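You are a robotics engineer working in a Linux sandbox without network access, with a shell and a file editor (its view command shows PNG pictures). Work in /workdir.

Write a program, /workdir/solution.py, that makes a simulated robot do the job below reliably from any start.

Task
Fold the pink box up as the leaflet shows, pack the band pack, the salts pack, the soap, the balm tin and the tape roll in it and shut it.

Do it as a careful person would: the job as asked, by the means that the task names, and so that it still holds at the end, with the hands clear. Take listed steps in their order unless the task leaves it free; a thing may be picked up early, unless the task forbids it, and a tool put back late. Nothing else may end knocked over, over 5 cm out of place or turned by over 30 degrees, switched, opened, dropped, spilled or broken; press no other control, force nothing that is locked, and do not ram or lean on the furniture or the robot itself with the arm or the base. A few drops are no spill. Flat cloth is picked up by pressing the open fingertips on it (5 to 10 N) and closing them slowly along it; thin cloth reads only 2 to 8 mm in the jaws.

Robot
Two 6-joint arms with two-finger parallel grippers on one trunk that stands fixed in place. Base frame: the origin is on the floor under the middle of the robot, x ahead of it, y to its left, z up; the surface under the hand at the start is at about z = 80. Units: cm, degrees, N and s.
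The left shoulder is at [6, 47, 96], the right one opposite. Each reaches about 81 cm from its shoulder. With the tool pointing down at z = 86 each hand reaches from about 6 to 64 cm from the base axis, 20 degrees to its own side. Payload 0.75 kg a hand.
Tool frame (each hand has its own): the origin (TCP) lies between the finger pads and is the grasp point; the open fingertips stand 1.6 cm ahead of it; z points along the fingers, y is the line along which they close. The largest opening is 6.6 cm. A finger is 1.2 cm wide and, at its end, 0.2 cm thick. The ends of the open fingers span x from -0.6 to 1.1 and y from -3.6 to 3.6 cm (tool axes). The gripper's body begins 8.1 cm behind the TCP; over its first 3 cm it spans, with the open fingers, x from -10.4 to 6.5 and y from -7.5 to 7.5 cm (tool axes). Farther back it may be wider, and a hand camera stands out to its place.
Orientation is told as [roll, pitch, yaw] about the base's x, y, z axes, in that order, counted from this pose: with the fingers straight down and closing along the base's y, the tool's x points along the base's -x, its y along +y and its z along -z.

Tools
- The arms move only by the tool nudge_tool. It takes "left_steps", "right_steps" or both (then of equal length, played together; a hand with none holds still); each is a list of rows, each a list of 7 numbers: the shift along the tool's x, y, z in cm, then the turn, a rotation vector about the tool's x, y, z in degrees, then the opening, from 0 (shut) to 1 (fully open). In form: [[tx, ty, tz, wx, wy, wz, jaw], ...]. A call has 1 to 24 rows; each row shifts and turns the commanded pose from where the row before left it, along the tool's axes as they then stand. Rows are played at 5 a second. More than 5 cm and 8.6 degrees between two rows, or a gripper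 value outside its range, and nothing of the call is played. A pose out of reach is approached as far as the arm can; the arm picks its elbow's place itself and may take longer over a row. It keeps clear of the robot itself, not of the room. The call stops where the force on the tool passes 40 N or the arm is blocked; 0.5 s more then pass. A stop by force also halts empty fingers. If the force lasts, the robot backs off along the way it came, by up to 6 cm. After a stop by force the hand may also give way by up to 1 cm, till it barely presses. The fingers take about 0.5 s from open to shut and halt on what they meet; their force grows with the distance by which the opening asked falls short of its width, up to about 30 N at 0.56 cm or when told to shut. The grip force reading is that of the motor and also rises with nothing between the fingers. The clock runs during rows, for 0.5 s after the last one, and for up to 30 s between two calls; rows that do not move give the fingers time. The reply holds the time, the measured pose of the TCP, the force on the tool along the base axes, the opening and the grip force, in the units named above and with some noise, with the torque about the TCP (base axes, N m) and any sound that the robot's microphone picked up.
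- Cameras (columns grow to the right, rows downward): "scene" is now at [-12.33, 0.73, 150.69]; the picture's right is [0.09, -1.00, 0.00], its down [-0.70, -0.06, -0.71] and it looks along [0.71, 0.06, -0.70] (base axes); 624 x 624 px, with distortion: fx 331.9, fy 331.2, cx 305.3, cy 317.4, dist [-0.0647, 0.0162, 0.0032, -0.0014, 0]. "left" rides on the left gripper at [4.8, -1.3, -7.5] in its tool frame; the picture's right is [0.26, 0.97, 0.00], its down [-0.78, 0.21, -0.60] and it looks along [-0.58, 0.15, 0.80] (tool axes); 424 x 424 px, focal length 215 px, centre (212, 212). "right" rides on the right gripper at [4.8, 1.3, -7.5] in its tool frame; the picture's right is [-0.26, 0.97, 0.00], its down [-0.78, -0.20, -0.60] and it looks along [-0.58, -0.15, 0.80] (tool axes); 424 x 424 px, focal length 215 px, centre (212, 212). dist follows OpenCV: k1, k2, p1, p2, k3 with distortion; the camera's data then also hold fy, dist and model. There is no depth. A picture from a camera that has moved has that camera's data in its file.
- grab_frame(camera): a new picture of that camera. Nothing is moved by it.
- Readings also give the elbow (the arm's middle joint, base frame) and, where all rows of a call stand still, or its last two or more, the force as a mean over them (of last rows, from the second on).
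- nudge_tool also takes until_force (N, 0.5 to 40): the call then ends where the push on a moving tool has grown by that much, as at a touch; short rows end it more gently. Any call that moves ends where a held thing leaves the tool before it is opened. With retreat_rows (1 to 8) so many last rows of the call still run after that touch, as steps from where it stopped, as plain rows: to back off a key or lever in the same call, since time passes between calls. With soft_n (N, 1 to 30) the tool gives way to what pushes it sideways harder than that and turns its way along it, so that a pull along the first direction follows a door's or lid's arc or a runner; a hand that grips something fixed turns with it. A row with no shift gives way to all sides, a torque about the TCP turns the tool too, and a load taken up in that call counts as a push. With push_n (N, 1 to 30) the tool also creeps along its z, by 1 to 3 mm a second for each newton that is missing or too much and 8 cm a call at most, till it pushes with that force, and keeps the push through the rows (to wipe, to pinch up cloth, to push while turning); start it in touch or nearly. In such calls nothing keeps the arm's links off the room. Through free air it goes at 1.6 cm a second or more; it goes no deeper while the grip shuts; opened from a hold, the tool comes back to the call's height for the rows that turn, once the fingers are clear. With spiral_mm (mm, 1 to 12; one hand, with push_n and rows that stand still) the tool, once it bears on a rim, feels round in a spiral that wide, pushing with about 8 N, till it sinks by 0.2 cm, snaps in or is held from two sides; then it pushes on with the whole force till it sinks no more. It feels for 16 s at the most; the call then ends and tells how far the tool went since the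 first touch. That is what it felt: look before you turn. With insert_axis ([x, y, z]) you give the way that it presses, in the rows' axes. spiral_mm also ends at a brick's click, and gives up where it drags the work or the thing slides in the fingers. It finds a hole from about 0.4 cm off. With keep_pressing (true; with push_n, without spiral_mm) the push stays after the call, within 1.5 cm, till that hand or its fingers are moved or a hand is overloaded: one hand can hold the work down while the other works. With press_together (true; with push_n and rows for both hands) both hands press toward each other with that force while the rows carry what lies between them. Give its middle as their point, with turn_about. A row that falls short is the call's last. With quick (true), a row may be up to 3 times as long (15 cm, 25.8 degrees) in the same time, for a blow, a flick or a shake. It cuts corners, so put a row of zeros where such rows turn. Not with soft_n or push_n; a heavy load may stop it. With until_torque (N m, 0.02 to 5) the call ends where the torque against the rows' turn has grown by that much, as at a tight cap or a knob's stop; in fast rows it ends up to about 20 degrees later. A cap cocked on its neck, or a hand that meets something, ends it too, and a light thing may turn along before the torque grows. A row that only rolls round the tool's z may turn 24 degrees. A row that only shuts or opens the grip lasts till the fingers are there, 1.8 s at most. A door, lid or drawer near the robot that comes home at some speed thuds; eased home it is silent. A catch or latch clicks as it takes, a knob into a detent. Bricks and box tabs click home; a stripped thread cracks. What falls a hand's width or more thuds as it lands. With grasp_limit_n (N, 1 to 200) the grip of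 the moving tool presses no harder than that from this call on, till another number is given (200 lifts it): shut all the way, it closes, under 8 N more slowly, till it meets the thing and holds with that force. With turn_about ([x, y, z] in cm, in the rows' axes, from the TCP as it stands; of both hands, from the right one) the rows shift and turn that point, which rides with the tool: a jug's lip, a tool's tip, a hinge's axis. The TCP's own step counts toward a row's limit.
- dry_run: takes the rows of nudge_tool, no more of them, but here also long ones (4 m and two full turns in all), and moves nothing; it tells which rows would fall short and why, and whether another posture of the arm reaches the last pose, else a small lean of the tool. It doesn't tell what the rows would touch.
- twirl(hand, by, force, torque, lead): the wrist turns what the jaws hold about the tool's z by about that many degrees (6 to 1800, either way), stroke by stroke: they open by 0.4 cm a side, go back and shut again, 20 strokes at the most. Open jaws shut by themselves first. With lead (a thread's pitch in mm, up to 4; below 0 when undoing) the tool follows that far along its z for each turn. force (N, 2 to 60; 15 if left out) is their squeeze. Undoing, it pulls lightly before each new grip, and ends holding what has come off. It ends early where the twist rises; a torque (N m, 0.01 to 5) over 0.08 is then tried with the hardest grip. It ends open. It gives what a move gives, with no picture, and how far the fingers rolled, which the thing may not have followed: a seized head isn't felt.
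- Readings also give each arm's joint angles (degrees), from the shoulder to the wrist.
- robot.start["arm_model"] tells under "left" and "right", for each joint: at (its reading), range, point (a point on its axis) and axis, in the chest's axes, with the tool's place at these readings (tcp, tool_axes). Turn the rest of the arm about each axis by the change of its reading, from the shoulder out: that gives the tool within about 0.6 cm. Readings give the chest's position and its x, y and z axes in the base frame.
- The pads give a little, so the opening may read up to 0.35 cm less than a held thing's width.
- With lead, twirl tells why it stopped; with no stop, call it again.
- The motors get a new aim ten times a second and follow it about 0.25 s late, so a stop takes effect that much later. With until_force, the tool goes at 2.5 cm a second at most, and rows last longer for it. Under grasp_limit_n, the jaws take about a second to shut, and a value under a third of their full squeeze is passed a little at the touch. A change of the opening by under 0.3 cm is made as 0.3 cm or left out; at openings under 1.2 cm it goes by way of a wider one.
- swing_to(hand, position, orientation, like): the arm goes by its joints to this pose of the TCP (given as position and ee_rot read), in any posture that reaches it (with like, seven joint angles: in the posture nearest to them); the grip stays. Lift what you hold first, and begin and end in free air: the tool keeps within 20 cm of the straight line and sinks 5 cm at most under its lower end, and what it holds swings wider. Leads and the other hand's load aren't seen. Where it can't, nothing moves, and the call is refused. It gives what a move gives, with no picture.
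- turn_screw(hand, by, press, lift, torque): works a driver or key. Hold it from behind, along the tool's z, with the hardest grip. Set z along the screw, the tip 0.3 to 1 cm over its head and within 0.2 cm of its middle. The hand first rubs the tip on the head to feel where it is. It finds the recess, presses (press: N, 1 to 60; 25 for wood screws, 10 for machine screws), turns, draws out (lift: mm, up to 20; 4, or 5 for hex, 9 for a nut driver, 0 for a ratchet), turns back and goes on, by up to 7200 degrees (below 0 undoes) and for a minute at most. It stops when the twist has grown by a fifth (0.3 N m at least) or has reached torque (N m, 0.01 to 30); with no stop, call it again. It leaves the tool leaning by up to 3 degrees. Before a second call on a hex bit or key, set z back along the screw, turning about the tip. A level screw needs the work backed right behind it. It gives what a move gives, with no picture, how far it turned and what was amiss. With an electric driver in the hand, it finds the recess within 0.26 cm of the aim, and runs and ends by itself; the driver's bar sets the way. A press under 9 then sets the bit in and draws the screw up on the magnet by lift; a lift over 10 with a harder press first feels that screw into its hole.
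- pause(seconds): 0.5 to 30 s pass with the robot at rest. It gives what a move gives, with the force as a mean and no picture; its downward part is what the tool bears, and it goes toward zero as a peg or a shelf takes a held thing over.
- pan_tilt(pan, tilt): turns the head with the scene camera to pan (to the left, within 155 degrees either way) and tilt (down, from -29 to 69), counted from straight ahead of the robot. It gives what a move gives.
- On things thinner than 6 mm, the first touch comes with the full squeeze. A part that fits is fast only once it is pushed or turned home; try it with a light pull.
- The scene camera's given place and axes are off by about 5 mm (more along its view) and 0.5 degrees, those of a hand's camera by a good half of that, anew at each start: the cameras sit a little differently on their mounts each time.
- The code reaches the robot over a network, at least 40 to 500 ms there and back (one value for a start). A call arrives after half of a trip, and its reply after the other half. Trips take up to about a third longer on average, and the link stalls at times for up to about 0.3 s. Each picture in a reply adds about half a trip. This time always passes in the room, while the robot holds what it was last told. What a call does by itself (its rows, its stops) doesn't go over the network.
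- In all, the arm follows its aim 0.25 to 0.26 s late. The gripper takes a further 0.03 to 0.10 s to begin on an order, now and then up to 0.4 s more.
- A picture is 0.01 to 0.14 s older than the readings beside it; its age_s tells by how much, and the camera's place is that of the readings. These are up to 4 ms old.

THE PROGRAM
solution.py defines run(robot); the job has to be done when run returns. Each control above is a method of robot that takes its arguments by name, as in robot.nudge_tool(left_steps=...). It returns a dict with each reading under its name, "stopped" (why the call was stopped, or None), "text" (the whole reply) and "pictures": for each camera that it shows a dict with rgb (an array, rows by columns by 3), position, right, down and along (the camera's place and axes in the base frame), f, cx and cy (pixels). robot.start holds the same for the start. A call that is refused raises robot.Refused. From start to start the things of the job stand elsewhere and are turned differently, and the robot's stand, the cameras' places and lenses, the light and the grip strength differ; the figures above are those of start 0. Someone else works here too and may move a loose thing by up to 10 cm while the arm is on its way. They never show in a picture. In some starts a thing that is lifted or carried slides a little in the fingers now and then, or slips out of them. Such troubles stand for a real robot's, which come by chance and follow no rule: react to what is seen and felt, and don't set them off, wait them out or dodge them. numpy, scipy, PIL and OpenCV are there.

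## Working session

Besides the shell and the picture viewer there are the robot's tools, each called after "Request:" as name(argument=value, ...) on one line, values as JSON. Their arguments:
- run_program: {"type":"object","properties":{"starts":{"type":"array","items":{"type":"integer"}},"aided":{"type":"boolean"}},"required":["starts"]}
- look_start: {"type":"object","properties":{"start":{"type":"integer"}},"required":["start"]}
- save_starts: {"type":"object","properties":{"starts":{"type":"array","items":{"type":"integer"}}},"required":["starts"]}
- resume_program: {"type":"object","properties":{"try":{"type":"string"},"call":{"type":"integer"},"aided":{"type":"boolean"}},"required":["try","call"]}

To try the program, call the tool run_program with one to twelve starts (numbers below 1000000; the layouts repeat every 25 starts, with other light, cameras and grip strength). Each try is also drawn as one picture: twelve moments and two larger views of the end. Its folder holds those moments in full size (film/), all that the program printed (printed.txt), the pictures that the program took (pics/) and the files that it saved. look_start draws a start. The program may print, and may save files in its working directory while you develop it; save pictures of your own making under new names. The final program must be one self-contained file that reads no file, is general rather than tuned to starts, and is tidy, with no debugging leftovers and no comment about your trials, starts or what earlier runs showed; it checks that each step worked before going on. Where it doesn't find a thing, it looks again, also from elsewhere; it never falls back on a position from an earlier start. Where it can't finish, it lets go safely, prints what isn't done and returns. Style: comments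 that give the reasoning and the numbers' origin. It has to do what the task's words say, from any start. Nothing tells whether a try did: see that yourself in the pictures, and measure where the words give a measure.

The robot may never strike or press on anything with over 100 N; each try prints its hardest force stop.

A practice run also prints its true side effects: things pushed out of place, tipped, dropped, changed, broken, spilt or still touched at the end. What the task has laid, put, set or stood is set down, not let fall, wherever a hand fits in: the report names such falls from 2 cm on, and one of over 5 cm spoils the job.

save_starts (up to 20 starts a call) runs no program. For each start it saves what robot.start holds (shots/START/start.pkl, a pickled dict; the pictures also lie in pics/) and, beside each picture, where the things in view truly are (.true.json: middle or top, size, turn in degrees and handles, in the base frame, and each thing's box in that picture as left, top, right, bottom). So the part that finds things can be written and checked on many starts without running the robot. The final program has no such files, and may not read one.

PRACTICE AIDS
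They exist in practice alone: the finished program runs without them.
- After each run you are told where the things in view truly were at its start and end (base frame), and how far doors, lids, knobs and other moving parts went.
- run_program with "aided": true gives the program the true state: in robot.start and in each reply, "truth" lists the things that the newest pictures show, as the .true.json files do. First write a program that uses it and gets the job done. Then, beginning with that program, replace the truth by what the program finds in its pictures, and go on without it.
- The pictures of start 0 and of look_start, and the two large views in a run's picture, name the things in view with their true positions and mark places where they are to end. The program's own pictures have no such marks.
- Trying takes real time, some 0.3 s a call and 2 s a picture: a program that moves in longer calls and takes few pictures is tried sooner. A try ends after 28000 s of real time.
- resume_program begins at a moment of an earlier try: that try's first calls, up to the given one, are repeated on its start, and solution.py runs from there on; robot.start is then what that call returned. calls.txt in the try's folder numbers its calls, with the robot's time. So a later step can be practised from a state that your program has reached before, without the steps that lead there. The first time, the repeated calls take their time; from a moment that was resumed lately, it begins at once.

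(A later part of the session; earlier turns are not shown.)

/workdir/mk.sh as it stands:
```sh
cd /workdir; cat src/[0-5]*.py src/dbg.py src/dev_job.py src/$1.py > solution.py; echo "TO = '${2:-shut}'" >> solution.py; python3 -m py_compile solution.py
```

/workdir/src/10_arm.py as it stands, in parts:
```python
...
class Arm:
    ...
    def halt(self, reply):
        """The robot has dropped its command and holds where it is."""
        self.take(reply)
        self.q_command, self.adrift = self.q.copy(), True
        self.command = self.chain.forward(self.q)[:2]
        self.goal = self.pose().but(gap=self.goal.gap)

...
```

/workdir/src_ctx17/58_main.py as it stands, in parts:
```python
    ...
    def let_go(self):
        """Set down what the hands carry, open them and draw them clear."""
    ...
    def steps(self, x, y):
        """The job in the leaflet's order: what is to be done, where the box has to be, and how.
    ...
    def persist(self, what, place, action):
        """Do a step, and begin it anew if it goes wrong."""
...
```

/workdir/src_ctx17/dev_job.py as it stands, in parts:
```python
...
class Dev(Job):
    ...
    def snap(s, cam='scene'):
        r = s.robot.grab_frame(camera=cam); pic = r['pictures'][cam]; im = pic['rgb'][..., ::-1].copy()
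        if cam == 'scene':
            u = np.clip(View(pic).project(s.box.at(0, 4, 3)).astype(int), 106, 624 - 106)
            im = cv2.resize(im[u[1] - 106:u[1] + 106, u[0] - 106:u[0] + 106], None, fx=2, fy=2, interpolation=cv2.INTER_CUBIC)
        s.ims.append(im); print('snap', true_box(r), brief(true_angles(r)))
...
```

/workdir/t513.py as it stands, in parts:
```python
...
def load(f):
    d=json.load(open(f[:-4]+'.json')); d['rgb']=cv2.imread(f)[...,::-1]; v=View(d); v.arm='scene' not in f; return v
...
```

Request:
resume_program(try="111_start529", call=306, aided=true)

```text
start 529: the program ran to its end; ended at 910 s after 108 calls; force stops 0; side effects: kit box roll is still touched; kit box inner is still touched; picture: runs/116_start529/film.png
truly, at the start (base frame, cm): pink box middle [51.1, 28.3, 80.1], turned -13.0 degrees; band pack middle [52.9, 1.3, 81.5], turned -87.0 degrees; pink box inside top [51.1, 28.5, 80.3], turned -13.0 degrees; salts pack middle [45.5, 1.4, 81.6], turned -94.0 degrees; soap middle [38.2, 1.3, 81.3], turned -88.0 degrees; balm tin middle [49.4, -8.6, 81.3], turned -90.0 degrees; tape roll middle [40.9, -8.6, 81.6], turned -90.0 degrees; dark goods tray middle [45.4, -3.4, 80.5], turned -90.0 degrees; pink box inner wall middle [47.5, 12.6, 80.1], turned to -0.0 degrees (shut 90.0, open 0.0); pink box left front ear middle [35.4, 20.9, 80.1], turned to -0.0 degrees (shut 90.0, open 0.0); add key middle [63.1, -5.5, 85.9], slid to -0.0 (shut 0.0, open 0.2); start key middle [63.1, -9.5, 85.9], slid to -0.0 (shut 0.0, open 0.2); clear key middle [63.1, -13.5, 85.9], slid to -0.0 (shut 0.0, open 0.2); pink box wall top middle [48.1, 15.2, 80.1], turned to -0.0 degrees (shut 90.0, open 0.0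); hold timer middle [62.5, -9.5, 82.9], turned -90.0 degrees; pink box left side middle [37.8, 31.3, 80.1], turned to 0.0 degrees (shut 90.0, open 0.0)
truly, at the end (base frame, cm): pink box middle [33.3, 45.0, 80.2], turned -4.0 degrees; band pack middle [52.9, 1.3, 81.5], turned -87.0 degrees; pink box inside top [33.3, 45.2, 80.3], turned -4.0 degrees; salts pack middle [45.5, 1.4, 81.6], turned -94.0 degrees; soap middle [38.2, 1.3, 81.3], turned -88.0 degrees; balm tin middle [49.4, -8.6, 81.3], turned -90.0 degrees; tape roll middle [40.9, -8.6, 81.6], turned -90.0 degrees; pink box right front ear middle [41.6, 35.9, 83.3], turned to 76.5 degrees (shut 90.0, open 0.0); pink box inner wall middle [32.1, 28.9, 80.8], turned to -0.6 degrees (shut 90.0, open 0.0); pink box wall top middle [32.3, 31.6, 80.2], turned to 12.4 degrees (shut 90.0, open 0.0); pink box front wall middle [32.5, 34.4, 80.2], turned to -0.8 degrees (shut 90.0, open 0.0); pink box right side middle [45.0, 44.2, 82.6], turned to 75.9 degrees (shut 90.0, open 0.0); pink box left front ear middle [24.3, 37.2, 82.8], turned to 78.1 degrees (shut 90.0, open 0.0); middle bench drawer middle [55.0, 30.0, 66.8], slid to 0.0 (shut 0.0, open 36.0); pink box right back ear middle [43.1, 53.0, 83.2], turned to 72.7 degrees (shut 90.0, open 0.0); pink box left side middle [22.1, 45.8, 82.6], turned to 87.8 degrees (shut 90.0, open 0.0)
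truly, parts that move: pink box inner wall turns from 90 (shut) to 0 (open) degrees: -0 at the start, -4 to 1 on the way, -0.6 at the end; pink box left front ear turns from 90 (shut) to 0 (open) degrees: -0 at the start, -0 to 78.4 on the way, 78.1 at the end; add key slides from 0 (shut) to 2 (open) mm: -0 at the start, -0 to -0 on the way, -0 at the end; start key slides from 0 (shut) to 2 (open) mm: -0 at the start, -0 to -0 on the way, -0 at the end; clear key slides from 0 (shut) to 2 (open) mm: -0 at the start, -0 to -0 on the way, -0 at the end; pink box wall top turns from 90 (shut) to 0 (open) degrees: -0 at the start, -0 to 14.4 on the way, 12.4 at the end; pink box left side turns from 90 (shut) to 0 (open) degrees: 0 at the start, 0 to 88 on the way, 87.8 at the end; pink box front wall turns from 90 (shut) to 0 (open) degrees: -0 at the start, -2.8 to 0.6 on the way, -0.8 at the end
25.8 [-4.4, 1.1, 24.9] w 5.06 (19.4, 10.7, -3.0) 2.3 
11 off -0.80 dz 0.18 rel 0.90 > 0.32 F 27.1 [-4.7, 2.8, 23.7] w 4.99 (19.1, 11.6, -4.0) 2.5 
12 off 0.00 dz 0.03 rel 1.48 > 0.59 F 24.7 [-4.4, -1.6, 18.8] w 5.18 (19.1, 13.5, -4.0) 2.2 
13 off -0.15 dz 0.35 rel 1.43 > 0.45 F 25.5 [-3.2, -1.2, 23.5] w 5.1 (19.9, 13.7, -4.0) 2.2 
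14 off -0.30 dz 0.01 rel 1.20 > 0.32 F 25.4 [1.4, -5.0, 18.6] w 4.98 (20.3, 13.8, -4.0) 2.3 
15 off -0.45 dz 0.12 rel 1.09 > 0.25 F 25.5 [-2.2, -3.8, 19.8] w 4.93 (20.7, 13.8, -4.0) 2.2 
16 off -0.60 dz -0.11 rel 1.08 > 0.29 F 25.0 [-3.5, -0.8, 16.3] w 4.93 (20.5, 13.8, -4.0) 2.3 
17 off -0.80 dz 0.08 rel 0.72 > 0.14 F 25.7 [-2.9, -0.6, 23.1] w 4.98 (21.1, 11.2, -4.0) 2.4 
18 off 0.00 dz -0.06 rel 1.46 > 0.47 F 26.6 [-4.5, 0.2, 18.5] w 5.14 (21.1, 14.0, -4.0) 2.2 
19 off -0.15 dz -0.02 rel 1.30 > 0.31 F 25.1 [-1.0, -3.0, 15.9] w 4.96 (21.6, 14.1, -4.0) 2.2 
20 off -0.30 dz 0.33 rel 1.27 > 0.39 F 23.4 [-2.9, -1.7, 20.4] w 5.09 (21.6, 14.2, -4.0) 2.2 
21 off -0.45 dz -0.00 rel 1.12 > 0.18 F 24.8 [-0.2, -4.1, 19.4] w 4.91 (22.1, 14.4, -4.0) 2.3 
22 off -0.60 dz 0.14 rel 0.97 > 0.23 F 25.3 [-2.2, -1.2, 19.5] w 4.93 (22.2, 13.0, -4.0) 2.3 
23 off -0.80 dz 0.49 rel 0.71 > 0.05 F 25.2 [-3.2, -1.5, 28.4] w 5.1 (22.7, 11.0, -4.0) 2.4 
24 off 0.00 dz 0.47 rel 1.26 > 0.23 F 24.9 [-8.1, -0.3, 23.0] w 5.38 (23.3, 11.6, -3.0) 2.0 
25 off -0.15 dz 0.31 rel 1.35 > 0.20 F 24.1 [-7.0, -0.5, 17.6] w 5.3 (24.3, 11.8, -3.0) 2.1 
26 off -0.30 dz 0.18 rel 1.29 > 0.12 F 21.9 [-0.6, -4.4, 20.4] w 5.25 (25.2, 12.0, -2.0) 2.2 
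27 off -0.45 dz -0.01 rel 1.01 > 0.13 F 24.1 [-4.6, -2.0, 13.6] w 5.2 (25.7, 12.3, -2.0) 2.3 
28 off -0.60 dz -0.09 rel 0.94 > 0.11 F 23.2 [2.7, -6.0, 16.7] w 5.15 (26.4, 12.6, -2.0) 2.4 
29 off -0.80 dz 0.48 rel 0.73 > 0.02 F 23.1 [-0.3, -3.2, 25.0] w 5.2 (27.0, 11.2, -3.0) 2.3 
30 off 0.00 dz 0.16 rel 1.46 > -0.19 F 28.5 [-4.3, -3.8, 18.0] w 4.74 (27.8, 5.7, -2.0) 1.8 
31 off -0.15 dz -0.12 rel 1.23 > -0.41 F 27.1 [-2.4, -2.8, 15.1] w 4.75 (28.5, 5.7, -2.0) 2.2 
32 off -0.30 dz 0.24 rel 1.04 > -0.61 F 22.4 [-4.3, -3.2, 16.0] w 4.74 (29.0, 5.8, -3.0) 1.9 
33 off -0.45 dz 0.34 rel 1.02 > -0.66 F 19.9 [-3.9, -4.1, 18.0] w 4.7 (29.8, 5.8, -3.0) 1.8 
34 off -0.60 dz 0.23 rel 0.86 > -0.34 F 21.8 [-2.6, -5.0, 19.6] w 5.23 (30.9, 11.2, -3.0) 2.2 
35 off -0.80 dz 0.44 rel 0.61 > -0.32 F 18.7 [-2.3, -6.1, 22.2] w 5.17 (31.6, 12.4, -4.0) 2.2
```

```bash
cd /workdir; cp final_v2.py solution.py; cat src/55_pack.py; cat src/x28.py; grep -n -A45 "saved wing-" runs/109_start513/printed.txt | cut -c1-170; sed -n 660,720p runs/109_start513/calls.txt | tr '\n' ';'
```

```text
    # ------------------------------------------------------------ packing

    def stand_back(self):
        """Take the left hand out of the head's view and the right hand's way."""
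        self.left.travel(Pose(self.box.at(-2, 10, 16), self.box.R @ DOWN, OPEN), CLEAR)

    def look_round(self, good):
        """Look for a thing with the head, and then with each hand from above the box and the bench."""
        self.stand_back()
        if good.find(self.view()):
            return True
        for arm, y in ((self.left, self.box.p[1]), (self.left, 6), (self.right, -14), (self.right, -28)):
            for x in (32, 44):
                arm.travel(Pose([x, y, TABLE + 16], DOWN, OPEN), TABLE + 16)
                seen = good.find(self.view(arm))
                if seen or x == 44 and arm is self.right:
                    self.right.travel(PARKED, TABLE + 16)
                if seen:
                    return True
            self.stand_back()
        return False

    def search(self, good):
        if self.look_round(good):
            return
        if good.handled:
            # What has fallen may lean on a wall, where it looks odd, or lie hidden behind one.
            self.place(*self.box.at(0, 6)[:2], 0)
        good.tolerance = 0.6
        if not self.look_round(good):
            raise Trouble("the %s is nowhere to be seen" % good.name)

    def take_stock(self):
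        """Look into the box: it may have been shoved, and one thing may have knocked another away."""
        # From here the whole floor shows between the fingers.
        self.left.travel(Pose(self.box.at(-8, -0.5, 16), self.box.R @ DOWN, OPEN), CLEAR)
        self.look(self.left)
        view, self.stirred = self.view(self.left), False
        for good in self.goods:
            if good.handled and good.p is not None and not good.find(view, within=8):
                good.p = None
            self.trace("check %s %s %s %.2f" % (self.is_in(good), good.p is not None and (good.p - self.box.p) @ self.box.R, "EDGE" * (good.stance is not FLAT), good.misfit))

    def from_walls(self, points):
        """How far points lie inside the walls. The double front wall ends at its slots, 7.35 cm out."""
        return (vec(HALF_X - CARD / 2, 7.35) - np.abs((points - self.box.p) @ self.box.R)[..., :2]).min(-1)

    def blocked(self, good, points):
        """Which points lie on another thing, or within 0.6 cm of a wall: the fingers thicken toward its top."""
        inside = self.from_walls(points)
        others = [other.covers(points) for other in self.goods if other is not good and other.p is not None]
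        return np.any([(-1.55 < inside) & (inside < 0.6), *others], axis=0)

    def room(self, good, p, side):
        """How many cm, up to 2, are free for the fingers on both sides of a thing that lies at p."""
        steps = np.arange(0, 2, 0.1)
        tips = np.array([[(x, y * (good.size[1] / 2 + step), 0) for x in (-0.9, 0, 0.9) for y in (-1, 1)]
                         for step in steps])
        hit = self.blocked(good, p + tips @ turn(Z, side).T).any(1)
        return steps[hit.argmax()] if hit.any() else 2.0

    def free_place(self, good, near, side, room, within):
        """The nearest place, on the same side of the walls, where a thing lies clear and the fingers have room."""
        grid = np.arange(-within, within + 0.1, 0.5)
        for shift in sorted(((x, y, 0) for x in grid for y in grid), key=np.linalg.norm):
            p = near + self.box.R @ shift
            if (self.from_walls(p) * self.from_walls(near) > 0
                    and not self.blocked(good, p + good.footprint(side, 0.7)).any()
                    and self.room(good, p, side) >= room):
                return p
        return near

    def way_to_hold(self, arm, good, place, steepest, skew):
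        """Side and least lean with which the arm gets at a thing, and also at a place for it.

        The hand may be turned toward the shoulder by skew; the jaws then turn the thing square.
        """
        home = bearing(arm.chain.shoulder - good.p)
        if good.round:
            off = max(range(-75, 91, 15), key=lambda a: self.room(good, good.p, home + a) - abs(a) / 1000)
        else:
            off = wrap(good.yaw - home, 180)
        side = home + off - np.clip(off, -skew, skew)
        for lean in range(0, steepest + 1, 5):
            for s in (side, side + 180)[:2 if lean == 0 else 1]:
                poses = good.held(good.p, s, lean), good.held(*place, lean)
                if all(arm.ease([pose.but(3 * Z), pose], elbow=33) > 0 for pose in poses):
                    return s, lean
        return None

    def confirm(self, arm, good):
        """Look at a thing from close by. Returns by how much it is turned, or None if it is not as last seen."""
        before = dict(vars(good))
        found = good.find(self.view(arm), within=14)
        self.trace("found %s %s %s %.0f m%.2f %s" % (found, good.name, good.p, good.yaw, good.misfit, "EDGE" * (good.stance is not FLAT)), arm)
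        good.askew = found and good.misfit > 0.18
        if before["askew"] and (good.askew or not found):
            # What leans on something fits no stance, and looks different from each side: the first guess is tried.
            vars(good).update(before, askew=False)
        elif not found:
            good.p = None
            return None
        turned = 0.0 if good.round else wrap(good.yaw - before["yaw"], 180)
        same = np.linalg.norm((good.p - before["p"])[:2]) < 3 and abs(turned) < 15 and good.stance is before["stance"]
        return turned if same else None

    def shove(self, arm, good, side, lean, to):
        """Slide a thing by the fingertips on its top. They stand apart on a disc, as the tape roll is hollow."""
        top = good.held(good.p, side, lean, 3.4 if good.round else 0.0)
        top.tip[2] = TABLE + CARD * (self.from_walls(good.p) > 0) + good.size[2] + 0.5 * sin(lean)
        arm.move(top.but(4.5 * Z), speed=8)
        arm.settle(0.2, 2)
        if arm.move(top.but(0.8 * Z), *ramp(top.but(0.8 * Z), top.but(press=8), 3), speed=4):
            top = top.but(np.clip(arm.pose().tip[2] - top.tip[2], -0.4, 0.4) * Z, press=4)
            # The box tends to slide along by a third of the way.
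            arm.move(top, top.but(1.3 * (to - good.p)), speed=3)
        self.trace("shoved %s" % (to - good.p), arm)
        arm.move(arm.goal.but(0.8 * Z, press=0), arm.goal.but(7 * Z, press=0), speed=8)
        arm.grip(OPEN)
        good.p = to

    def pick(self, arm, good, side, lean):
        """Take hold of a thing, unless it is not as it was last seen or first has to be slid clear."""
        pose = good.held(good.p, side, lean, OPEN)
        arm.travel(pose.but(-6.5 * pose.R[:, 2]), CLEAR)
        turned = self.confirm(arm, good)
        if turned is None or good.set_down and self.is_in(good):
            return False
        side, good.handled, self.stirred = side + turned, True, True
        good.trail.append(good.p)
        room = self.room(good, good.p, side)
        clear = good.p if room > 1.15 else self.free_place(good, good.p, side, 1.7, 4)
        self.trace("side %.0f lean %d room %.1f" % (side, lean, room), arm)
        if clear is not good.p:
            self.shove(arm, good, side, lean, clear)
        elif self.grasp(arm, good, good.held(good.p, side, lean, min(OPEN, good.size[1] + np.clip(room, 1.0, 1.8)))):
            return True
        if arm is self.left and self.from_walls(good.p) > -7:
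            self.take_stock()
        return False

    def grasp(self, arm, good, pose):
        arm.move(pose.but(-3.2 * pose.R[:, 2]), speed=8)
        arm.settle(0.15, 2)
        # A hand that stays high has a fingertip on top of something.
        if arm.move(pose, speed=5) and arm.pose().tip[2] < pose.tip[2] + 0.9:
            # Far out, the arm may sink a centimetre past its aim.
            arm.settle(0.35, 3, free=False)
            self.trace("around", arm)
            arm.move(pose.but(gap=0), rest=6, grasp_limit_n=GENTLE)
            self.trace("gripped", arm)
            if self.holds(arm, good):
                return True
        arm.grip(pose.gap)
        arm.move(arm.goal.but(-7 * pose.R[:, 2]), speed=8)
        return False

    @staticmethod
    def holds(arm, good):
        return abs(arm.width - good.size[1] + 0.1) < 0.55 and arm.reply[arm.name + "_finger_force"] > 2.5

    def lay_flat(self, arm, good):
        """Tip what the hand holds on edge past its point of balance (31 degrees at most), and let it sink."""
        held, across = arm.goal, turn(Z, good.yaw) @ Y

        def tipped(way):
            return held.turned(good.p + way * good.size[1] / 2 * across, np.cross(Z, way * across), 42).but(0.2 * Z)

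        def merit(way):
            # The thing and the leaning fingers take up some 7 cm on that side.
            steps = np.arange(1, 7.1, 0.5)
            free = np.append(self.blocked(good, good.p + np.outer(steps, way * across)), True).argmax()
            return min(0, arm.ease([held, tipped(way)])) + free / 2

        # Tipped the first way, the tin comes to lie with its label up.
        end = tipped(max((-1, 1), key=merit))
        arm.move(held.toward(end, 0.5).but(0.5 * Z), end, speed=5)
        arm.move(arm.goal.but(gap=good.size[1] + 2.4), speed=3, rest=2)
        arm.move(arm.goal.but(-7 * arm.goal.R[:, 2]), speed=6)
        self.trace("laid flat", arm)
        good.p = None

    def carry(self, arm, good, pose):
        """Bring what the hand holds to a pose, going on after a stop for as long as it is held."""
        good.trail.extend(np.linspace(good.p, pose.tip, 12))
        good.p, good.set_down = None, False
        for _ in range(3):
            try:
                return arm.travel(pose, TABLE + CARRY + 1, 18, carrying=True)
            except Trouble:
                if not self.holds(arm, good):
                    raise Trouble("the %s slipped out" % good.name) from None

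    def put(self, arm, good, p, side, lean):
        """Set down what the hand holds. It is pushed a millimetre home, so that it cannot drop."""
        pose = good.held(p, side, lean)
        if not (arm.move(pose.but(CARRY * Z), pose.but(1.2 * Z), speed=8, carrying=True) and self.holds(arm, good)):
            raise Trouble("the %s did not get to its place" % good.name)
        arm.settle(0.2, 1, free=False)
        arm.move(pose.but(-0.1 * Z), speed=4, rest=2)
        self.trace("down", arm)
        arm.move(arm.goal.but(gap=good.size[1] + 0.8), rest=2)
        arm.move(arm.goal.but(-3.5 * pose.R[:, 2]), arm.goal.but(-8.5 * pose.R[:, 2]))
        arm.grip(OPEN)
        good.p, good.yaw, good.set_down, good.tolerance = p, side, True, 0.4

    def is_in(self, good):
        """Whether a thing lies flat in the box, clear of where the wings and the flap will come."""
        if good.p is None or good.stance is not FLAT:
            return False
        x, y, _ = ((good.p + good.footprint(good.yaw) - self.box.p) @ self.box.R).T
        return np.abs(x).max() < 9.9 and -6.3 < y.min() and y.max() < 7.6

    def stow(self, good, lean):
        """Carry what the left hand holds to its slot, or beside it if something has slid there."""
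        arm = self.left
        # A flatter hand would meet the near wall, so the thing may come down on an edge first.
        upright = min(lean, 25 if good.slot[0] < -5 else 30)

        def slot():
            p, side = self.box.at(*good.slot, CARD + good.size[0] / 2 * sin(lean - upright)), self.box.yaw + 180
            return self.free_place(good, p, side, 0.9, 12), side

        self.carry(arm, good, good.held(*slot(), upright).but((CARRY + 2) * Z))
        self.look(arm)
        self.put(arm, good, *slot(), upright)
        if not good.find(self.view(arm), within=4):
            good.p = None
        self.trace("packed %s %s" % (self.is_in(good), good.p is not None and (good.p - self.box.p) @ self.box.R))

    def pack(self, good):
        """What the left hand cannot reach, the right one brings to the bench before the box."""
        left, right = self.left, self.right
        for attempt in range(10):
            if good.p is None:
                self.search(good)
            # What has slipped into the box is still taken up and set down, if the fingers get at it.
            if self.is_in(good) and (good.set_down or attempt > 7):
                good.set_down = True
                return
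            slot, spot = (self.box.at(*good.slot, CARD), self.box.yaw + 180), (self.handover, -110.0)
            # From a lean of 30 degrees on, the right gripper would brush the timer behind the tray.
            choices = [(left, slot, 30, 0), (right, spot, 20, 0), (right, spot, 25, 14),
                       (left, slot, 40, 22), (right, spot, 45, 22)]
            if self.handover[1] > self.box.at(0, FRONT_Y)[1] - 6:
                del choices[1:3]    # there is little room between the tray and the box
            for arm, *choice in choices:
                way = self.way_to_hold(arm, good, *choice)
                if way:
                    break
            else:
                good.p = None
                raise Trouble("the %s is out of reach" % good.name)
            if arm is right:
                self.stand_back()
            if self.pick(arm, good, *way):
                if good.stance is not FLAT:
                    self.lay_flat(arm, good)
                elif arm is left:
                    self.stow(good, way[1])
                else:
                    self.carry(right, good, good.held(*spot, way[1]).but(CARRY * Z))
                    self.put(right, good, *spot, way[1])
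            if arm is right:
                right.travel(PARKED, TABLE + 14)
        raise Trouble("the %s could not be packed" % good.name)

    def pack_all(self, x, y):
        if self.handover is None:
            self.stand_back()
            view = self.view()
            for good in self.goods:
                if not good.find(view):
                    self.search(good)
                self.trace("seen %s %s %.0f" % (good.name, good.p, good.yaw))
            # The tray ends within 7 cm of the goods' middles.
            xs, ys, _ = np.array([good.p for good in self.goods]).T
            self.handover = vec(max(36, xs.min() + 2), min(max(2, ys.max() + 11), self.box.at(0, FRONT_Y)[1] - 5), TABLE)
        else:
            self.take_stock()
        for _ in range(4):
            # What has fallen goes first, as it may lie on the others.
            for good in sorted(self.goods, key=lambda good: good.set_down or not good.handled):
                self.pack(good)
            self.bring(x, y)
            if not self.stirred and all(self.is_in(good) for good in self.goods):
                return
            self.take_stock()
        raise Trouble("the goods do not all lie in the box")
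def show(J, tag):
    r = J.robot.last; a = true_angles(r)
    print(tag, true_box(r), ' '.join('%s=%.1f' % (k, a[k]) for k in ('back', 'lid', 'flap', 'back ear-', 'back ear+') if k in a), 'w', J.left.width, 'err', (J.left.pose().tip - J.left.goal.tip).round(1))
def cold(J):
    r = J.robot.grab_frame(camera='scene'); tb = true_box(r)
    J.box = Box(*tb[0][:2], tb[1]); J.box.angle.update(LOCKED); J.box.angle.update({'back ear-': 86, 'back ear+': 90, 'wing-': 98, 'wing+': 98, 'flap': 66}); J.box.angle.update(true_angles(r))
    J.locked = True; print(brief(true_angles(r)))
    for x, y, z in ((-8, 0, 18), (0, 12, 22), (-6, 4, 20)):
        J.left.travel(Pose(J.box.at(x, y, z), J.box.R @ DOWN, OPEN), TABLE + 22); J.look(J.left)
    J.right.travel(J.right.in_reach(Pose(J.box.at(-7, -16, 11), J.box.R @ turn(Z, 70) @ turn(Y, -15) @ DOWN, OPEN), 2), TABLE + 11); J.look(J.right)
    for g in J.goods: g.p = J.box.at(*g.slot, CARD)
def by_flap(at, back, lid, flap, gap=0.0, up=2.0):
    way = back + lid + flap
    mid = at.corner(back, lid) + up * heading(way)
    return at.section.pose(*(mid - gap / 2 * heading(way - 90)), way - 90, gap)
def spoil(J):
    J.look_at_lid({"flap": (10, 110)}); J.back_box(); J.look_at_lid({}); J.snap()
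    arm, at, flap = J.left, LidPoses(J.box), J.box.angle["flap"]
    arm.travel(by_flap(at, 0, 0, flap, 4.0, 6.5), CLEAR); arm.move(by_flap(at, 0, 0, flap, 4.0), speed=6); arm.settle(0.3, 2)
    arm.move(by_flap(at, 0, 0, flap), rest=8, grasp_limit_n=12)
    arm.move(*[by_flap(at, b, l, flap + 10) for b, l in ((0, 10), (2, 25), (5, 40), (10, 60))], speed=5); arm.wait(8); show(J, 'spoilt')
    arm.move(by_flap(at, 0, 32, flap)); arm.grip(4.0); arm.move(arm.goal.but(-5 * arm.goal.R[:, 2])); J.box.angle.update(lid=26); J.let_go()
def script(J):
    cold(J)
    if SPOIL: spoil(J)
    J.look_at_lid({"back": (0, 75), "lid": (-15, 66), "flap": (10, 110)} if SPOIL else {"flap": (10, 110)}); J.back_box(); J.look_at_lid({})
    t0 = J.trace
    def tr(text, arm=None):
        t0(text, arm); J.snap(); show(J, text)
        if text == 'wing held': J.snap('left')
    J.trace = tr
    J.raise_back(); J.snap(); show(J, 'after')
    print(J.look_at_lid({"back": (0, 50), "lid": (-6, 50)}))
    J.trace = t0; J.push_over(); J.snap()
SPOIL = 1
186:== saved wing- call 609 t 1101.0
187-look 613 l s149/175 h73/80 box [47.5 22.9] -0.5 ([0.5 0.2])  | ERR top=-9 inner=8
188-look 621 l s151/189 h86/91 box [40.7 23.1] 0.4 ([0.6 0.2])  | ERR top=-9 inner=8
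189-   seen band pack [49.58  0.81 80.04] -84 err [-0.2  0.1 -0.4] w6.6/6.6 gf 0.0 F [-10   4  -4] [40.1, 22.9] top=93 inner=86
190-   seen salts pack [42.24  1.   80.05] -84 err [-0.2  0.1 -0.4] w6.6/6.6 gf 0.0 F [-10   4  -4] [40.1, 22.9] top=93 inner=86
191-   seen soap [34.73  0.97 80.22] -89 err [-0.2  0.1 -0.4] w6.6/6.6 gf 0.0 F [-10   4  -4] [40.1, 22.9] top=93 inner=86
192-   seen balm tin [45.82 -9.07 80.18] -26 err [-0.2  0.1 -0.4] w6.6/6.6 gf 0.0 F [-10   4  -4] [40.1, 22.9] top=93 inner=86
193-   seen tape roll [37.46 -9.06 80.19] 67 err [-0.2  0.1 -0.4] w6.6/6.6 gf 0.0 F [-10   4  -4] [40.1, 22.9] top=93 inner=86
194-   found True band pack [48.95  0.55 80.24] -87 m0.03  err [-0.2  0.1 -1.3] w6.6/6.6 gf 0.0 F [ 2 -3  5] [40.1, 22.9] top=93 inner=86
195-   side 93 lean 20 room 2.0 err [-0.2  0.1 -1.3] w6.6/6.6 gf 0.0 F [ 2 -3  5] [40.1, 22.9] top=93 inner=86
196-   around err [ 0.2 -0.2  0.5] w5.7/5.8 gf 0.1 F [ 18 -17  -2] [40.1, 22.9] top=93 inner=86
197-   gripped err [ 0.3  0.5 -0.6] w3.9/0.0 gf 6.3 F [ 8 -6  7] [40.1, 22.9] top=93 inner=86
198-look 636 l s194/225 h46/66 box [40.7 23.1] 0.5 ([0.6 0.2])  | ERR top=-9 inner=8
199-   down err [-0.1  0.6 -0.3] w3.9/0.0 gf 6.3 F [ 0 -1  3] [40.1, 22.9] inner=86 top=93
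200-   packed True [-3.45  3.64 -0.17] err [-0.2  0.  -0.1] w6.6/6.6 gf 0.0 F [-2  0 -5] [40.1, 22.9] backE-=86 top=93 inner=86
201-   found True salts pack [41.46  1.22 80.24] 86 m0.04  err [-0.5 -0.1 -1.3] w6.6/6.6 gf 0.0 F [-13  18  -2] [40.1, 22.9] top=93 inner=86
202-   side 266 lean 0 room 2.0 err [-0.5 -0.1 -1.3] w6.6/6.6 gf 0.0 F [-13  18  -2] [40.1, 22.9] top=93 inner=86
203-   around err [-0.1  0.1  0.1] w5.8/5.8 gf 0.0 F [ 0  2 -5] [40.1, 22.9] top=93 inner=86
204-   gripped err [ 0.1  0.4 -0.2] w3.9/0.0 gf 7.4 F [-13  16   1] [40.1, 22.9] top=93 inner=86
205-look 654 l s197/238 h73/99 box [40.7 23.1] 0.3 ([0.6 0.2])  | ERR top=-9 inner=8 backE-=8
206-   down err [-0.   0.4 -0.1] w3.9/0.0 gf 6.9 F [ 1 -2  4] [40.1, 22.9] inner=86 top=93 backE-=86
207-   packed True [-6.04 -2.33  0.11] err [-0.1  0.1 -0. ] w6.6/6.6 gf 0.1 F [-2  2  2] [40.1, 22.9] top=93 inner=86 backE-=86
208-   found True soap [34.05  0.64 80.31] -89 m0.03  err [ 0.1  0.4 -1.1] w6.6/6.6 gf 0.0 F [ 2 -4  4] [40.1, 22.9] top=93 inner=86
209-   side 91 lean 0 room 2.0 err [ 0.1  0.4 -1.1] w6.6/6.6 gf 0.0 F [ 2 -4  4] [40.1, 22.9] top=93 inner=86
210-   around err [ 0.1 -0.  -0.1] w5.4/5.4 gf 0.1 F [-1  0 -6] [40.1, 22.9] top=93 inner=86
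211-   gripped err [-0.2  0.3 -0.5] w3.5/0.0 gf 5.8 F [  5 -10   0] [40.1, 22.9] top=93 inner=86
212-look 672 l s247/283 h47/75 box [40.7 23.1] 0.5 ([0.6 0.2])  | ERR top=-9 inner=9 backE-=8
213-   down err [-0.2  0.1 -0.1] w3.5/0.0 gf 6.1 F [ 3 -1  4] [40.1, 22.9] inner=86 top=93 backE-=86
214-   packed True [4.4  3.08 0.15] err [-0.4 -0.2 -0.2] w6.5/6.6 gf 0.0 F [ 4 -1  4] [40.1, 22.9] top=93 inner=86 backE-=86
215-   found True balm tin [45.44 -9.53 80.28] 1 m0.02  err [-0.5  0.6 -0.8] w6.5/6.6 gf 0.0 F [ 1 -3  3] [40.1, 22.9] top=93 inner=86
216-   side 125 lean 30 room 2.0 err [-0.5  0.6 -0.8] w6.5/6.6 gf 0.0 F [ 1 -3  3] [40.1, 22.9] top=93 inner=86
217-   around err [ 0.1  0.2 -0.5] w6.3/6.2 gf 0.0 F [-10  16   3] [40.1, 22.9] top=93
218-   gripped err [ 0.1  0.3 -0.5] w4.3/0.0 gf 4.6 F [  8 -12   0] [40.1, 22.9] top=93
219-   STOP 691 stopped in row 1 (left hand): the held thing left the tool; the commanded pose is now the measured one
220-   sync l
221-   sync l
222-look 698 l s190/234 h86/103 box [40.7 23.1] 0.3 ([0.6 0.2])  | ERR top=-8 inner=9 backE-=8
223-Trying to pack the goods: the balm tin did not get to its place.
224-   sync r
225-look 710 l s230/262 h179/205 box [40.7 23.1] 0.4 ([0.6 0.2])  | ERR top=-9 backE-=8 inner=9
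226-   check True [-3.53  3.71 -0.29]  0.19 err [0. 0. 0.] w6.6/6.6 gf 0.1 F [ 0 -1 -8] [40.1, 22.9] top=93 backE-=86 inner=86
227-   check True [-6.03 -2.38  0.21]  0.06 err [0. 0. 0.] w6.6/6.6 gf 0.1 F [ 0 -1 -8] [40.1, 22.9] top=93 backE-=86 inner=86
228-   check True [ 4.7   3.24 -0.07]  0.12 err [0. 0. 0.] w6.6/6.6 gf 0.1 F [ 0 -1 -8] [40.1, 22.9] top=93 backE-=86 inner=86
229-   check False False  0.02 err [0. 0. 0.] w6.6/6.6 gf 0.1 F [ 0 -1 -8] [40.1, 22.9] top=93 backE-=86 inner=86
230-   check False [ -3.45 -32.16   0.19]  0.15 err [0. 0. 0.] w6.6/6.6 gf 0.1 F [ 0 -1 -8] [40.1, 22.9] top=93 backE-=86 inner=86
231-look 738 l s165/197 h64/77 box [40.6 23.1] 0.3 ([0.5 0.2])  | ERR backE-=8 top=-9 inner=9
660 1176.9 s nudge_tool;661 1177.0 s grab_frame;662 1181.1 s nudge_tool;663 1181.2 s grab_frame;664 1182.5 s nudge_tool;665 1183.4 s nudge_tool;666 1184.3 s nudge_tool;667 1185.7 s nudge_tool;668 1186.6 s nudge_tool;669 1188.6 s nudge_tool;670 1192.8 s nudge_tool;671 1193.0 s grab_frame;672 1193.2 s grab_frame;673 1195.2 s nudge_tool;674 1196.1 s nudge_tool;675 1197.5 s nudge_tool;676 1198.7 s nudge_tool;677 1200.3 s nudge_tool;678 1201.6 s nudge_tool;679 1201.7 s grab_frame;680 1205.3 s nudge_tool;681 1205.4 s grab_frame;682 1206.8 s nudge_tool;683 1207.6 s nudge_tool;684 1208.4 s nudge_tool;685 1209.8 s nudge_tool;686 1210.6 s nudge_tool;687 1211.4 s nudge_tool;688 1212.2 s nudge_tool;689 1214.2 s nudge_tool;690 1215.5 s nudge_tool;691 1216.3 s nudge_tool;692 1218.0 s nudge_tool;693 1219.0 s nudge_tool;694 1222.0 s nudge_tool;695 1223.1 s nudge_tool;696 1224.1 s nudge_tool;697 1224.2 s grab_frame;698 1224.4 s grab_frame;699 1226.5 s nudge_tool;700 1227.3 s nudge_tool;701 1228.0 s nudge_tool;702 1229.3 s nudge_tool;703 1230.3 s nudge_tool;704 1231.1 s nudge_tool;705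 1232.2 s nudge_tool;706 1234.1 s nudge_tool;707 1235.4 s nudge_tool;708 1237.2 s nudge_tool;709 1237.4 s grab_frame;710 1237.6 s grab_frame;711 1238.0 s grab_frame;712 1239.9 s nudge_tool;713 1240.0 s grab_frame;714 1241.7 s nudge_tool;715 1241.8 s grab_frame;716 1243.3 s nudge_tool;717 1243.4 s grab_frame;718 1244.9 s nudge_tool;719 1247.5 s nudge_tool;720 1247.6 s grab_frame;
```

```bash
cd /workdir && cat src/35_goods.py
```

```text
# ---------------------------------------------------------------- the goods

COMPASS = np.array([(math.cos(a), math.sin(a)) for a in np.arange(24) * math.pi / 12])
FLAT, ON_SIDE, ON_END = [0, 1, 2], [0, 2, 1], [1, 2, 0]


class Good:
    """A thing to pack: its size (cm), its colour, and its place in the box's frame.

    p is the middle of its underside, and yaw the direction of its length. A thing that
    has fallen may stand on edge: stance tells which of its sizes is then its length, its
    width and its height.
    """

    def __init__(self, name, size, hues, slot, lid_only=False):
        self.name, self.flat_size, self.hues, self.slot = name, vec(*size), hues, slot
        self.disc, self.lid_only = size[0] == size[1], lid_only
        self.p, self.yaw, self.stance = None, 0.0, FLAT
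        self.misfit, self.tolerance = 0.0, 0.4      # cm between its outline and the one that was seen
        self.handled = self.set_down = self.askew = False
        self.trail = []                             # places where it was picked up or carried over

    @property
    def size(self):
        return self.flat_size[self.stance]

    @property
    def round(self):
        return self.disc and self.stance is FLAT

    def held(self, p, side, lean, gap=0.0):
        """The hand on it as it lies at p. The hand leans toward side, where its camera is.

        The fingertips stay above the tray's rim, which stands 0.6 cm over its floor.
        """
        height = max(0.75, self.size[2] - 1.45) + 0.5 * sin(lean)
        return Pose(p + height * Z, turn(Z, side - 180) @ turn(Y, -lean) @ DOWN, gap)

    def footprint(self, yaw, margin=0.0):
        """Points on and within its outline, counted from its middle."""
        ring = COMPASS if self.round else COMPASS / np.abs(COMPASS).max(1)[:, None]
        ring = ring * (self.size[:2] / 2 + margin) @ turn(Z, yaw).T[:2]
        return np.vstack([ring, ring / 2])

    def covers(self, points):
        scaled = ((points - self.p) @ turn(Z, self.yaw) / (self.size / 2))[..., :2]
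        return np.linalg.norm(scaled, 2 if self.round else np.inf, axis=-1) < 1

    def corners(self, stance):
        """Points whose hull is the coloured part of the thing."""
        size = self.flat_size
        if self.disc:
            # The tin's colour is on a label, 0.2 cm inside its rim.
            outline = COMPASS * (size[0] / 2 - 0.2 * self.lid_only)
        else:
            outline = size[:2] / 2 * np.array([(1, 1), (1, -1), (-1, -1), (-1, 1)])
        points = np.array([(*xy, s * size[2] / 2) for xy in outline for s in (1, -1)[:2 - self.lid_only]])
        return points[:, stance] + size[stance[2]] / 2 * Z

    def patches(self, view):
        """Outlines of the patches of its hue, at several depths of colour, as the light varies."""
        hue, saturation, value = cv2.split(cv2.cvtColor(
            cv2.GaussianBlur(view.rgb.astype(np.float32), (0, 0), 0.7), cv2.COLOR_RGB2HSV))
        depth = saturation * np.sqrt(value / np.percentile(value, 90))
        if self.hues:
            depth *= (hue > self.hues[0]) & (hue < self.hues[1])
        else:       # bare metal is greyer than the card, the bench and the tray, and lighter than the fingers
            depth = 2.2 * (np.median(saturation) - saturation) * (value > 0.22 * np.percentile(value, 90))
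        for level in (0.12, 0.18, 0.26, 0.35, 0.43, 0.5, 0.57):
            raw = (depth > level).astype(np.uint8)
            # The coloured fringes of edges are rubbed out, and the white print is closed over.
            mask = cv2.morphologyEx(raw, cv2.MORPH_CLOSE, disc(3 if view.arm else 1))
            mask = cv2.morphologyEx(mask, cv2.MORPH_OPEN, disc(2 if view.arm else 1))
            for outline in cv2.findContours(mask, cv2.RETR_EXTERNAL, cv2.CHAIN_APPROX_SIMPLE)[0]:
                hull = cv2.convexHull(outline)
                if cv2.contourArea(hull) > (200 if view.arm else 40):
                    inside = cv2.fillConvexPoly(np.zeros_like(raw), hull, 1) > 0
                    # A patch at a level far below its own colour has merged with something.
                    if raw[inside].mean() > 0.55 and np.percentile(depth[inside], 80) > max(0.22, 1.15 * level):
                        yield hull[:, 0].astype(float)

    def match(self, view, outline, stance, z):
        """Place and turn the thing so that it reaches as far as the patch in every direction.

        Returns the misfit in cm, the place and the yaw. Its height is free by a few mm.
        """
        size, extent = self.flat_size[stance], (outline @ COMPASS.T).max(0) + 0.4
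        ray = view.rays((outline.min(0) + outline.max(0)) / 2)[0]
        if ray[2] > -0.2:
            return math.inf, None, 0.0
        middle = view.p + ray * (z + size[2] / 2 - view.p[2]) / ray[2]
        scale, corners = view.depth(middle) / view.f[0], self.corners(stance)
        span = (extent[:12] + extent[12:]).max() * scale / np.linalg.norm(self.flat_size[:2])
        if not (0.4 < span < 1.8 and 15 < middle[0] < 68 and -45 < middle[1] < 60):
            return math.inf, None, 0.0

        def miss(s):
            points = corners @ turn(Z, s[3]).T + s[:3]
            return ((view.project(points) @ COMPASS.T).max(0) - extent) * scale

        def prior(s):
            return vec(0, 0, (s[2] - z) / 2, 0)

        best = (math.inf, None, 0.0)
        period = 360 if self.lid_only else 180
        for yaw in (0.0,) if self.disc and stance is FLAT else range(0, period, 45):
            s = vec(*middle[:2], z, yaw)
            for _ in range(7):
                r = miss(s)
                J = np.array([(miss(s + e) - r) / e.sum() for e in np.diag([0.02, 0.02, 0.02, 0.5])]).T
                w = 1 / (1 + (r / 0.3) ** 2)        # a hidden corner must not pull
                s -= np.linalg.solve((J.T * w) @ J + np.diag([1e-3, 1e-3, 0.5, 1e-4]), (J.T * w) @ r + prior(s))
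            misfit = np.abs(miss(s)).mean() + 0.1 * abs(s[2] - z)
            if misfit < best[0]:
                best = misfit, s[:3], wrap(s[3], period)
        return best

    def find(self, view, within=None):
        """Look for it in a picture, on the bench and, if told so, near where it last was."""
        found, outlines = [], list(self.patches(view))
        for stance in (FLAT, ON_SIDE, ON_END)[:3 - self.disc]:
            # Only a thing that has been handled can be on edge, and it has to look clearly so.
            doubt = 0.0 if stance is FLAT else 0.08
            if doubt and (not self.handled or any(f[0] < doubt + 0.03 for f in found)):
                break
            for outline in outlines:
                # Bench, box floor and tray lie within 0.4 cm of each other.
                misfit, p, yaw = self.match(view, outline, stance, TABLE + 0.3)
                if misfit + 2 * doubt < self.tolerance:
                    away = 0.0 if self.p is None else np.linalg.norm((p - self.p)[:2])
                    if within is None or away < within:
                        found.append((misfit + doubt + 0.005 * away, p, yaw, stance))
        if self.lid_only and self.handled and view.arm and not any(f[0] < 0.15 for f in found):
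            found = self.upturned(view, within) or found + self.edge_on(view)
        if found:
            self.misfit, self.p, self.yaw, self.stance = min(found, key=lambda f: f[0])
        return bool(found)

    def upturned(self, view, within):
        """Upside down, the tin shows a grey disc, 0.3 cm wider than its label; its side mirrors the bench."""
        base = Good(self.name, self.flat_size + (0.3, 0.3, 0), None, self.slot, lid_only=True)
        base.p = self.p
        seen = base.find(view, within) and base.misfit < (0.14 if within else 0.095)
        return [(base.misfit, base.p, 0.0, FLAT)] * int(seen)

    def edge_on(self, view):
        """On edge, the tin may show a grey streak only. As other things do too, that is the last resort."""
        if self.stance is FLAT and self.tolerance < 0.5:
            return []
        rim = Rim(self.name, self.flat_size, None, self.slot)
        fits = (rim.match(view, outline, ON_SIDE, TABLE + 0.3) for outline in rim.patches(view))
        return [(misfit + 0.1, p, yaw, ON_SIDE) for misfit, p, yaw in fits
                if misfit < 0.21 and any(np.linalg.norm((p - place)[:2]) < 8 for place in self.trail)]


class Rim(Good):
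    """The top quarter of a standing tin's rim, which mirrors the ceiling."""

    def corners(self, stance):
        points = super().corners(stance)
        return points[points[:, 2] > 0.8 * points[:, 2].max()]


def make_goods():
    """Hues are in degrees. The slots leave room for the fingers on both sides of each thing."""
    return [Good("band pack", (7.0, 4.0, 2.2), (140, 205), (-4.2, 2.9)),
            Good("salts pack", (5.6, 4.0, 2.4), (248, 310), (-5.6, -2.7)),
            Good("soap", (6.2, 3.6, 1.9), (14, 44), (4.2, 2.9)),
            Good("balm tin", (4.4, 4.4, 1.9), (42, 70), (0.8, -2.7), lid_only=True),
            Good("tape roll", (4.6, 4.6, 2.5), (205, 247), (6.5, -2.7))]
```

```bash
cd /workdir && cat > src/x30.py <<'E'
def script(J):
    st = pickle.load(open('/workdir/runs/109_start513/state_wing-.pkl', 'rb'))
    vars(J).update(st['extra']); J.box = Box(40.7, 23.1, 0.4); J.box.angle = st['box'][2]; J.robot.n = 698
    for a, (d, g, reply) in zip((J.left, J.right), st['arms']):
        vars(a).update(d); a.body.at = d['body_at']; a.halt(J.robot.start); a.goal.gap = a.width
    for g in J.goods[:3]: g.p, g.yaw, g.handled, g.set_down = J.box.at(*g.slot, CARD), 180.0, True, True
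    tin, tape = J.goods[3:]
    tin.handled = True; tin.trail = list(np.linspace(vec(45.44, -9.53, 80.28), J.box.at(*tin.slot, 9), 12)); tape.p = vec(37.46, -9.06, 80.19)
    J.handover = vec(36.7, 9.9, TABLE)
    J.let_go()
    print(J.persist(*J.steps(*J.home)[12])); J.snap()
E
sh mk.sh x30
```

```text
(no output)
```

Request:
resume_program(try="109_start513", call=698, aided=true)

```text
start 513: the program ran to its end; ended at 1417 s after 155 calls; force stops 2, the hardest at 50 N; side effects: none; picture: runs/117_start513/film.png
truly, at the start (base frame, cm): pink box middle [41.4, 32.0, 80.1], turned 8.0 degrees; band pack middle [48.5, 0.6, 81.5], turned -87.0 degrees; pink box inside top [41.3, 32.2, 80.3], turned 8.0 degrees; salts pack middle [41.1, 0.8, 81.6], turned -94.0 degrees; soap middle [33.8, 0.7, 81.3], turned -88.0 degrees; balm tin middle [45.0, -9.2, 81.3], turned -90.0 degrees; tape roll middle [36.5, -9.2, 81.6], turned -90.0 degrees; dark goods tray middle [41.0, -4.0, 80.5], turned -90.0 degrees; add key middle [58.1, -5.5, 85.9], slid to -0.0 (shut 0.0, open 0.2); pink box left front ear middle [29.3, 19.5, 80.1], turned to -0.0 degrees (shut 90.0, open 0.0); pink box inner wall middle [43.5, 16.0, 80.1], turned to -0.0 degrees (shut 90.0, open 0.0); start key middle [58.1, -9.5, 85.9], slid to -0.0 (shut 0.0, open 0.2); pink box front wall middle [42.8, 21.5, 80.1], turned to -0.0 degrees (shut 90.0, open 0.0); pink box left side middle [27.9, 30.2, 80.1], turned to 0.0 degrees (shut 90.0, open 0.0); pink box wall top middle [43.2, 18.7, 80.1], turned to -0.0 degrees (shut 90.0, open 0.0); hold timer middle [57.5, -9.5, 82.9], turned -90.0 degrees
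truly, at the end (base frame, cm): pink box middle [39.6, 22.9, 80.1], turned 1.0 degrees; band pack middle [35.7, 26.3, 81.4], turned 1.0 degrees; pink box inside top [39.6, 23.1, 80.3], turned 1.0 degrees; salts pack middle [33.8, 20.6, 81.5], turned -180.0 degrees; soap middle [43.9, 26.2, 81.2], turned 2.0 degrees; balm tin middle [39.9, 20.2, 81.3], turned 56.0 degrees; tape roll middle [45.9, 20.1, 81.5], turned -34.0 degrees; pink box wall top middle [39.8, 15.1, 85.0], turned to 93.2 degrees (shut 90.0, open 0.0); pink box right side middle [50.8, 23.1, 82.6], turned to 89.6 degrees (shut 90.0, open 0.0); pink box inner wall middle [39.8, 15.4, 82.6], turned to 86.0 degrees (shut 90.0, open 0.0); pink box right back ear middle [47.9, 30.8, 82.6], turned to 92.9 degrees (shut 90.0, open 0.0); pink box front wall middle [39.8, 14.7, 82.6], turned to 89.4 degrees (shut 90.0, open 0.0); pink box back wall middle [39.4, 33.5, 80.1], turned to 0.0 degrees (shut 90.0, open 0.0); pink box left back ear middle [31.1, 30.7, 82.6], turned to 86.1 degrees (shut 90.0, open 0.0); pink box left side middle [28.5, 22.7, 82.6], turned to 90.6 degrees (shut 90.0, open 0.0); pink box right lid wing middle [49.5, 44.2, 82.0], turned to 102.8 degrees (shut 90.0, open 0.0)
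truly, parts that move: add key slides from 0 (shut) to 2 (open) mm: -0 at the start, -0 to -0 on the way, -0 at the end; pink box left front ear turns from 90 (shut) to 0 (open) degrees: -0 at the start, -32 to 129 on the way, 89.6 at the end; pink box inner wall turns from 90 (shut) to 0 (open) degrees: -0 at the start, -1.3 to 97.4 on the way, 86 at the end; start key slides from 0 (shut) to 2 (open) mm: -0 at the start, -0 to -0 on the way, -0 at the end; pink box front wall turns from 90 (shut) to 0 (open) degrees: -0 at the start, -0.1 to 92.1 on the way, 89.4 at the end; pink box left side turns from 90 (shut) to 0 (open) degrees: 0 at the start, 0 to 147.7 on the way, 90.6 at the end; pink box wall top turns from 90 (shut) to 0 (open) degrees: -0 at the start, -0 to 147 on the way, 93.2 at the end; pink box left back ear turns from 90 (shut) to 0 (open) degrees: 0 at the start, -31.9 to 163.2 on the way, 86.1 at the end
```

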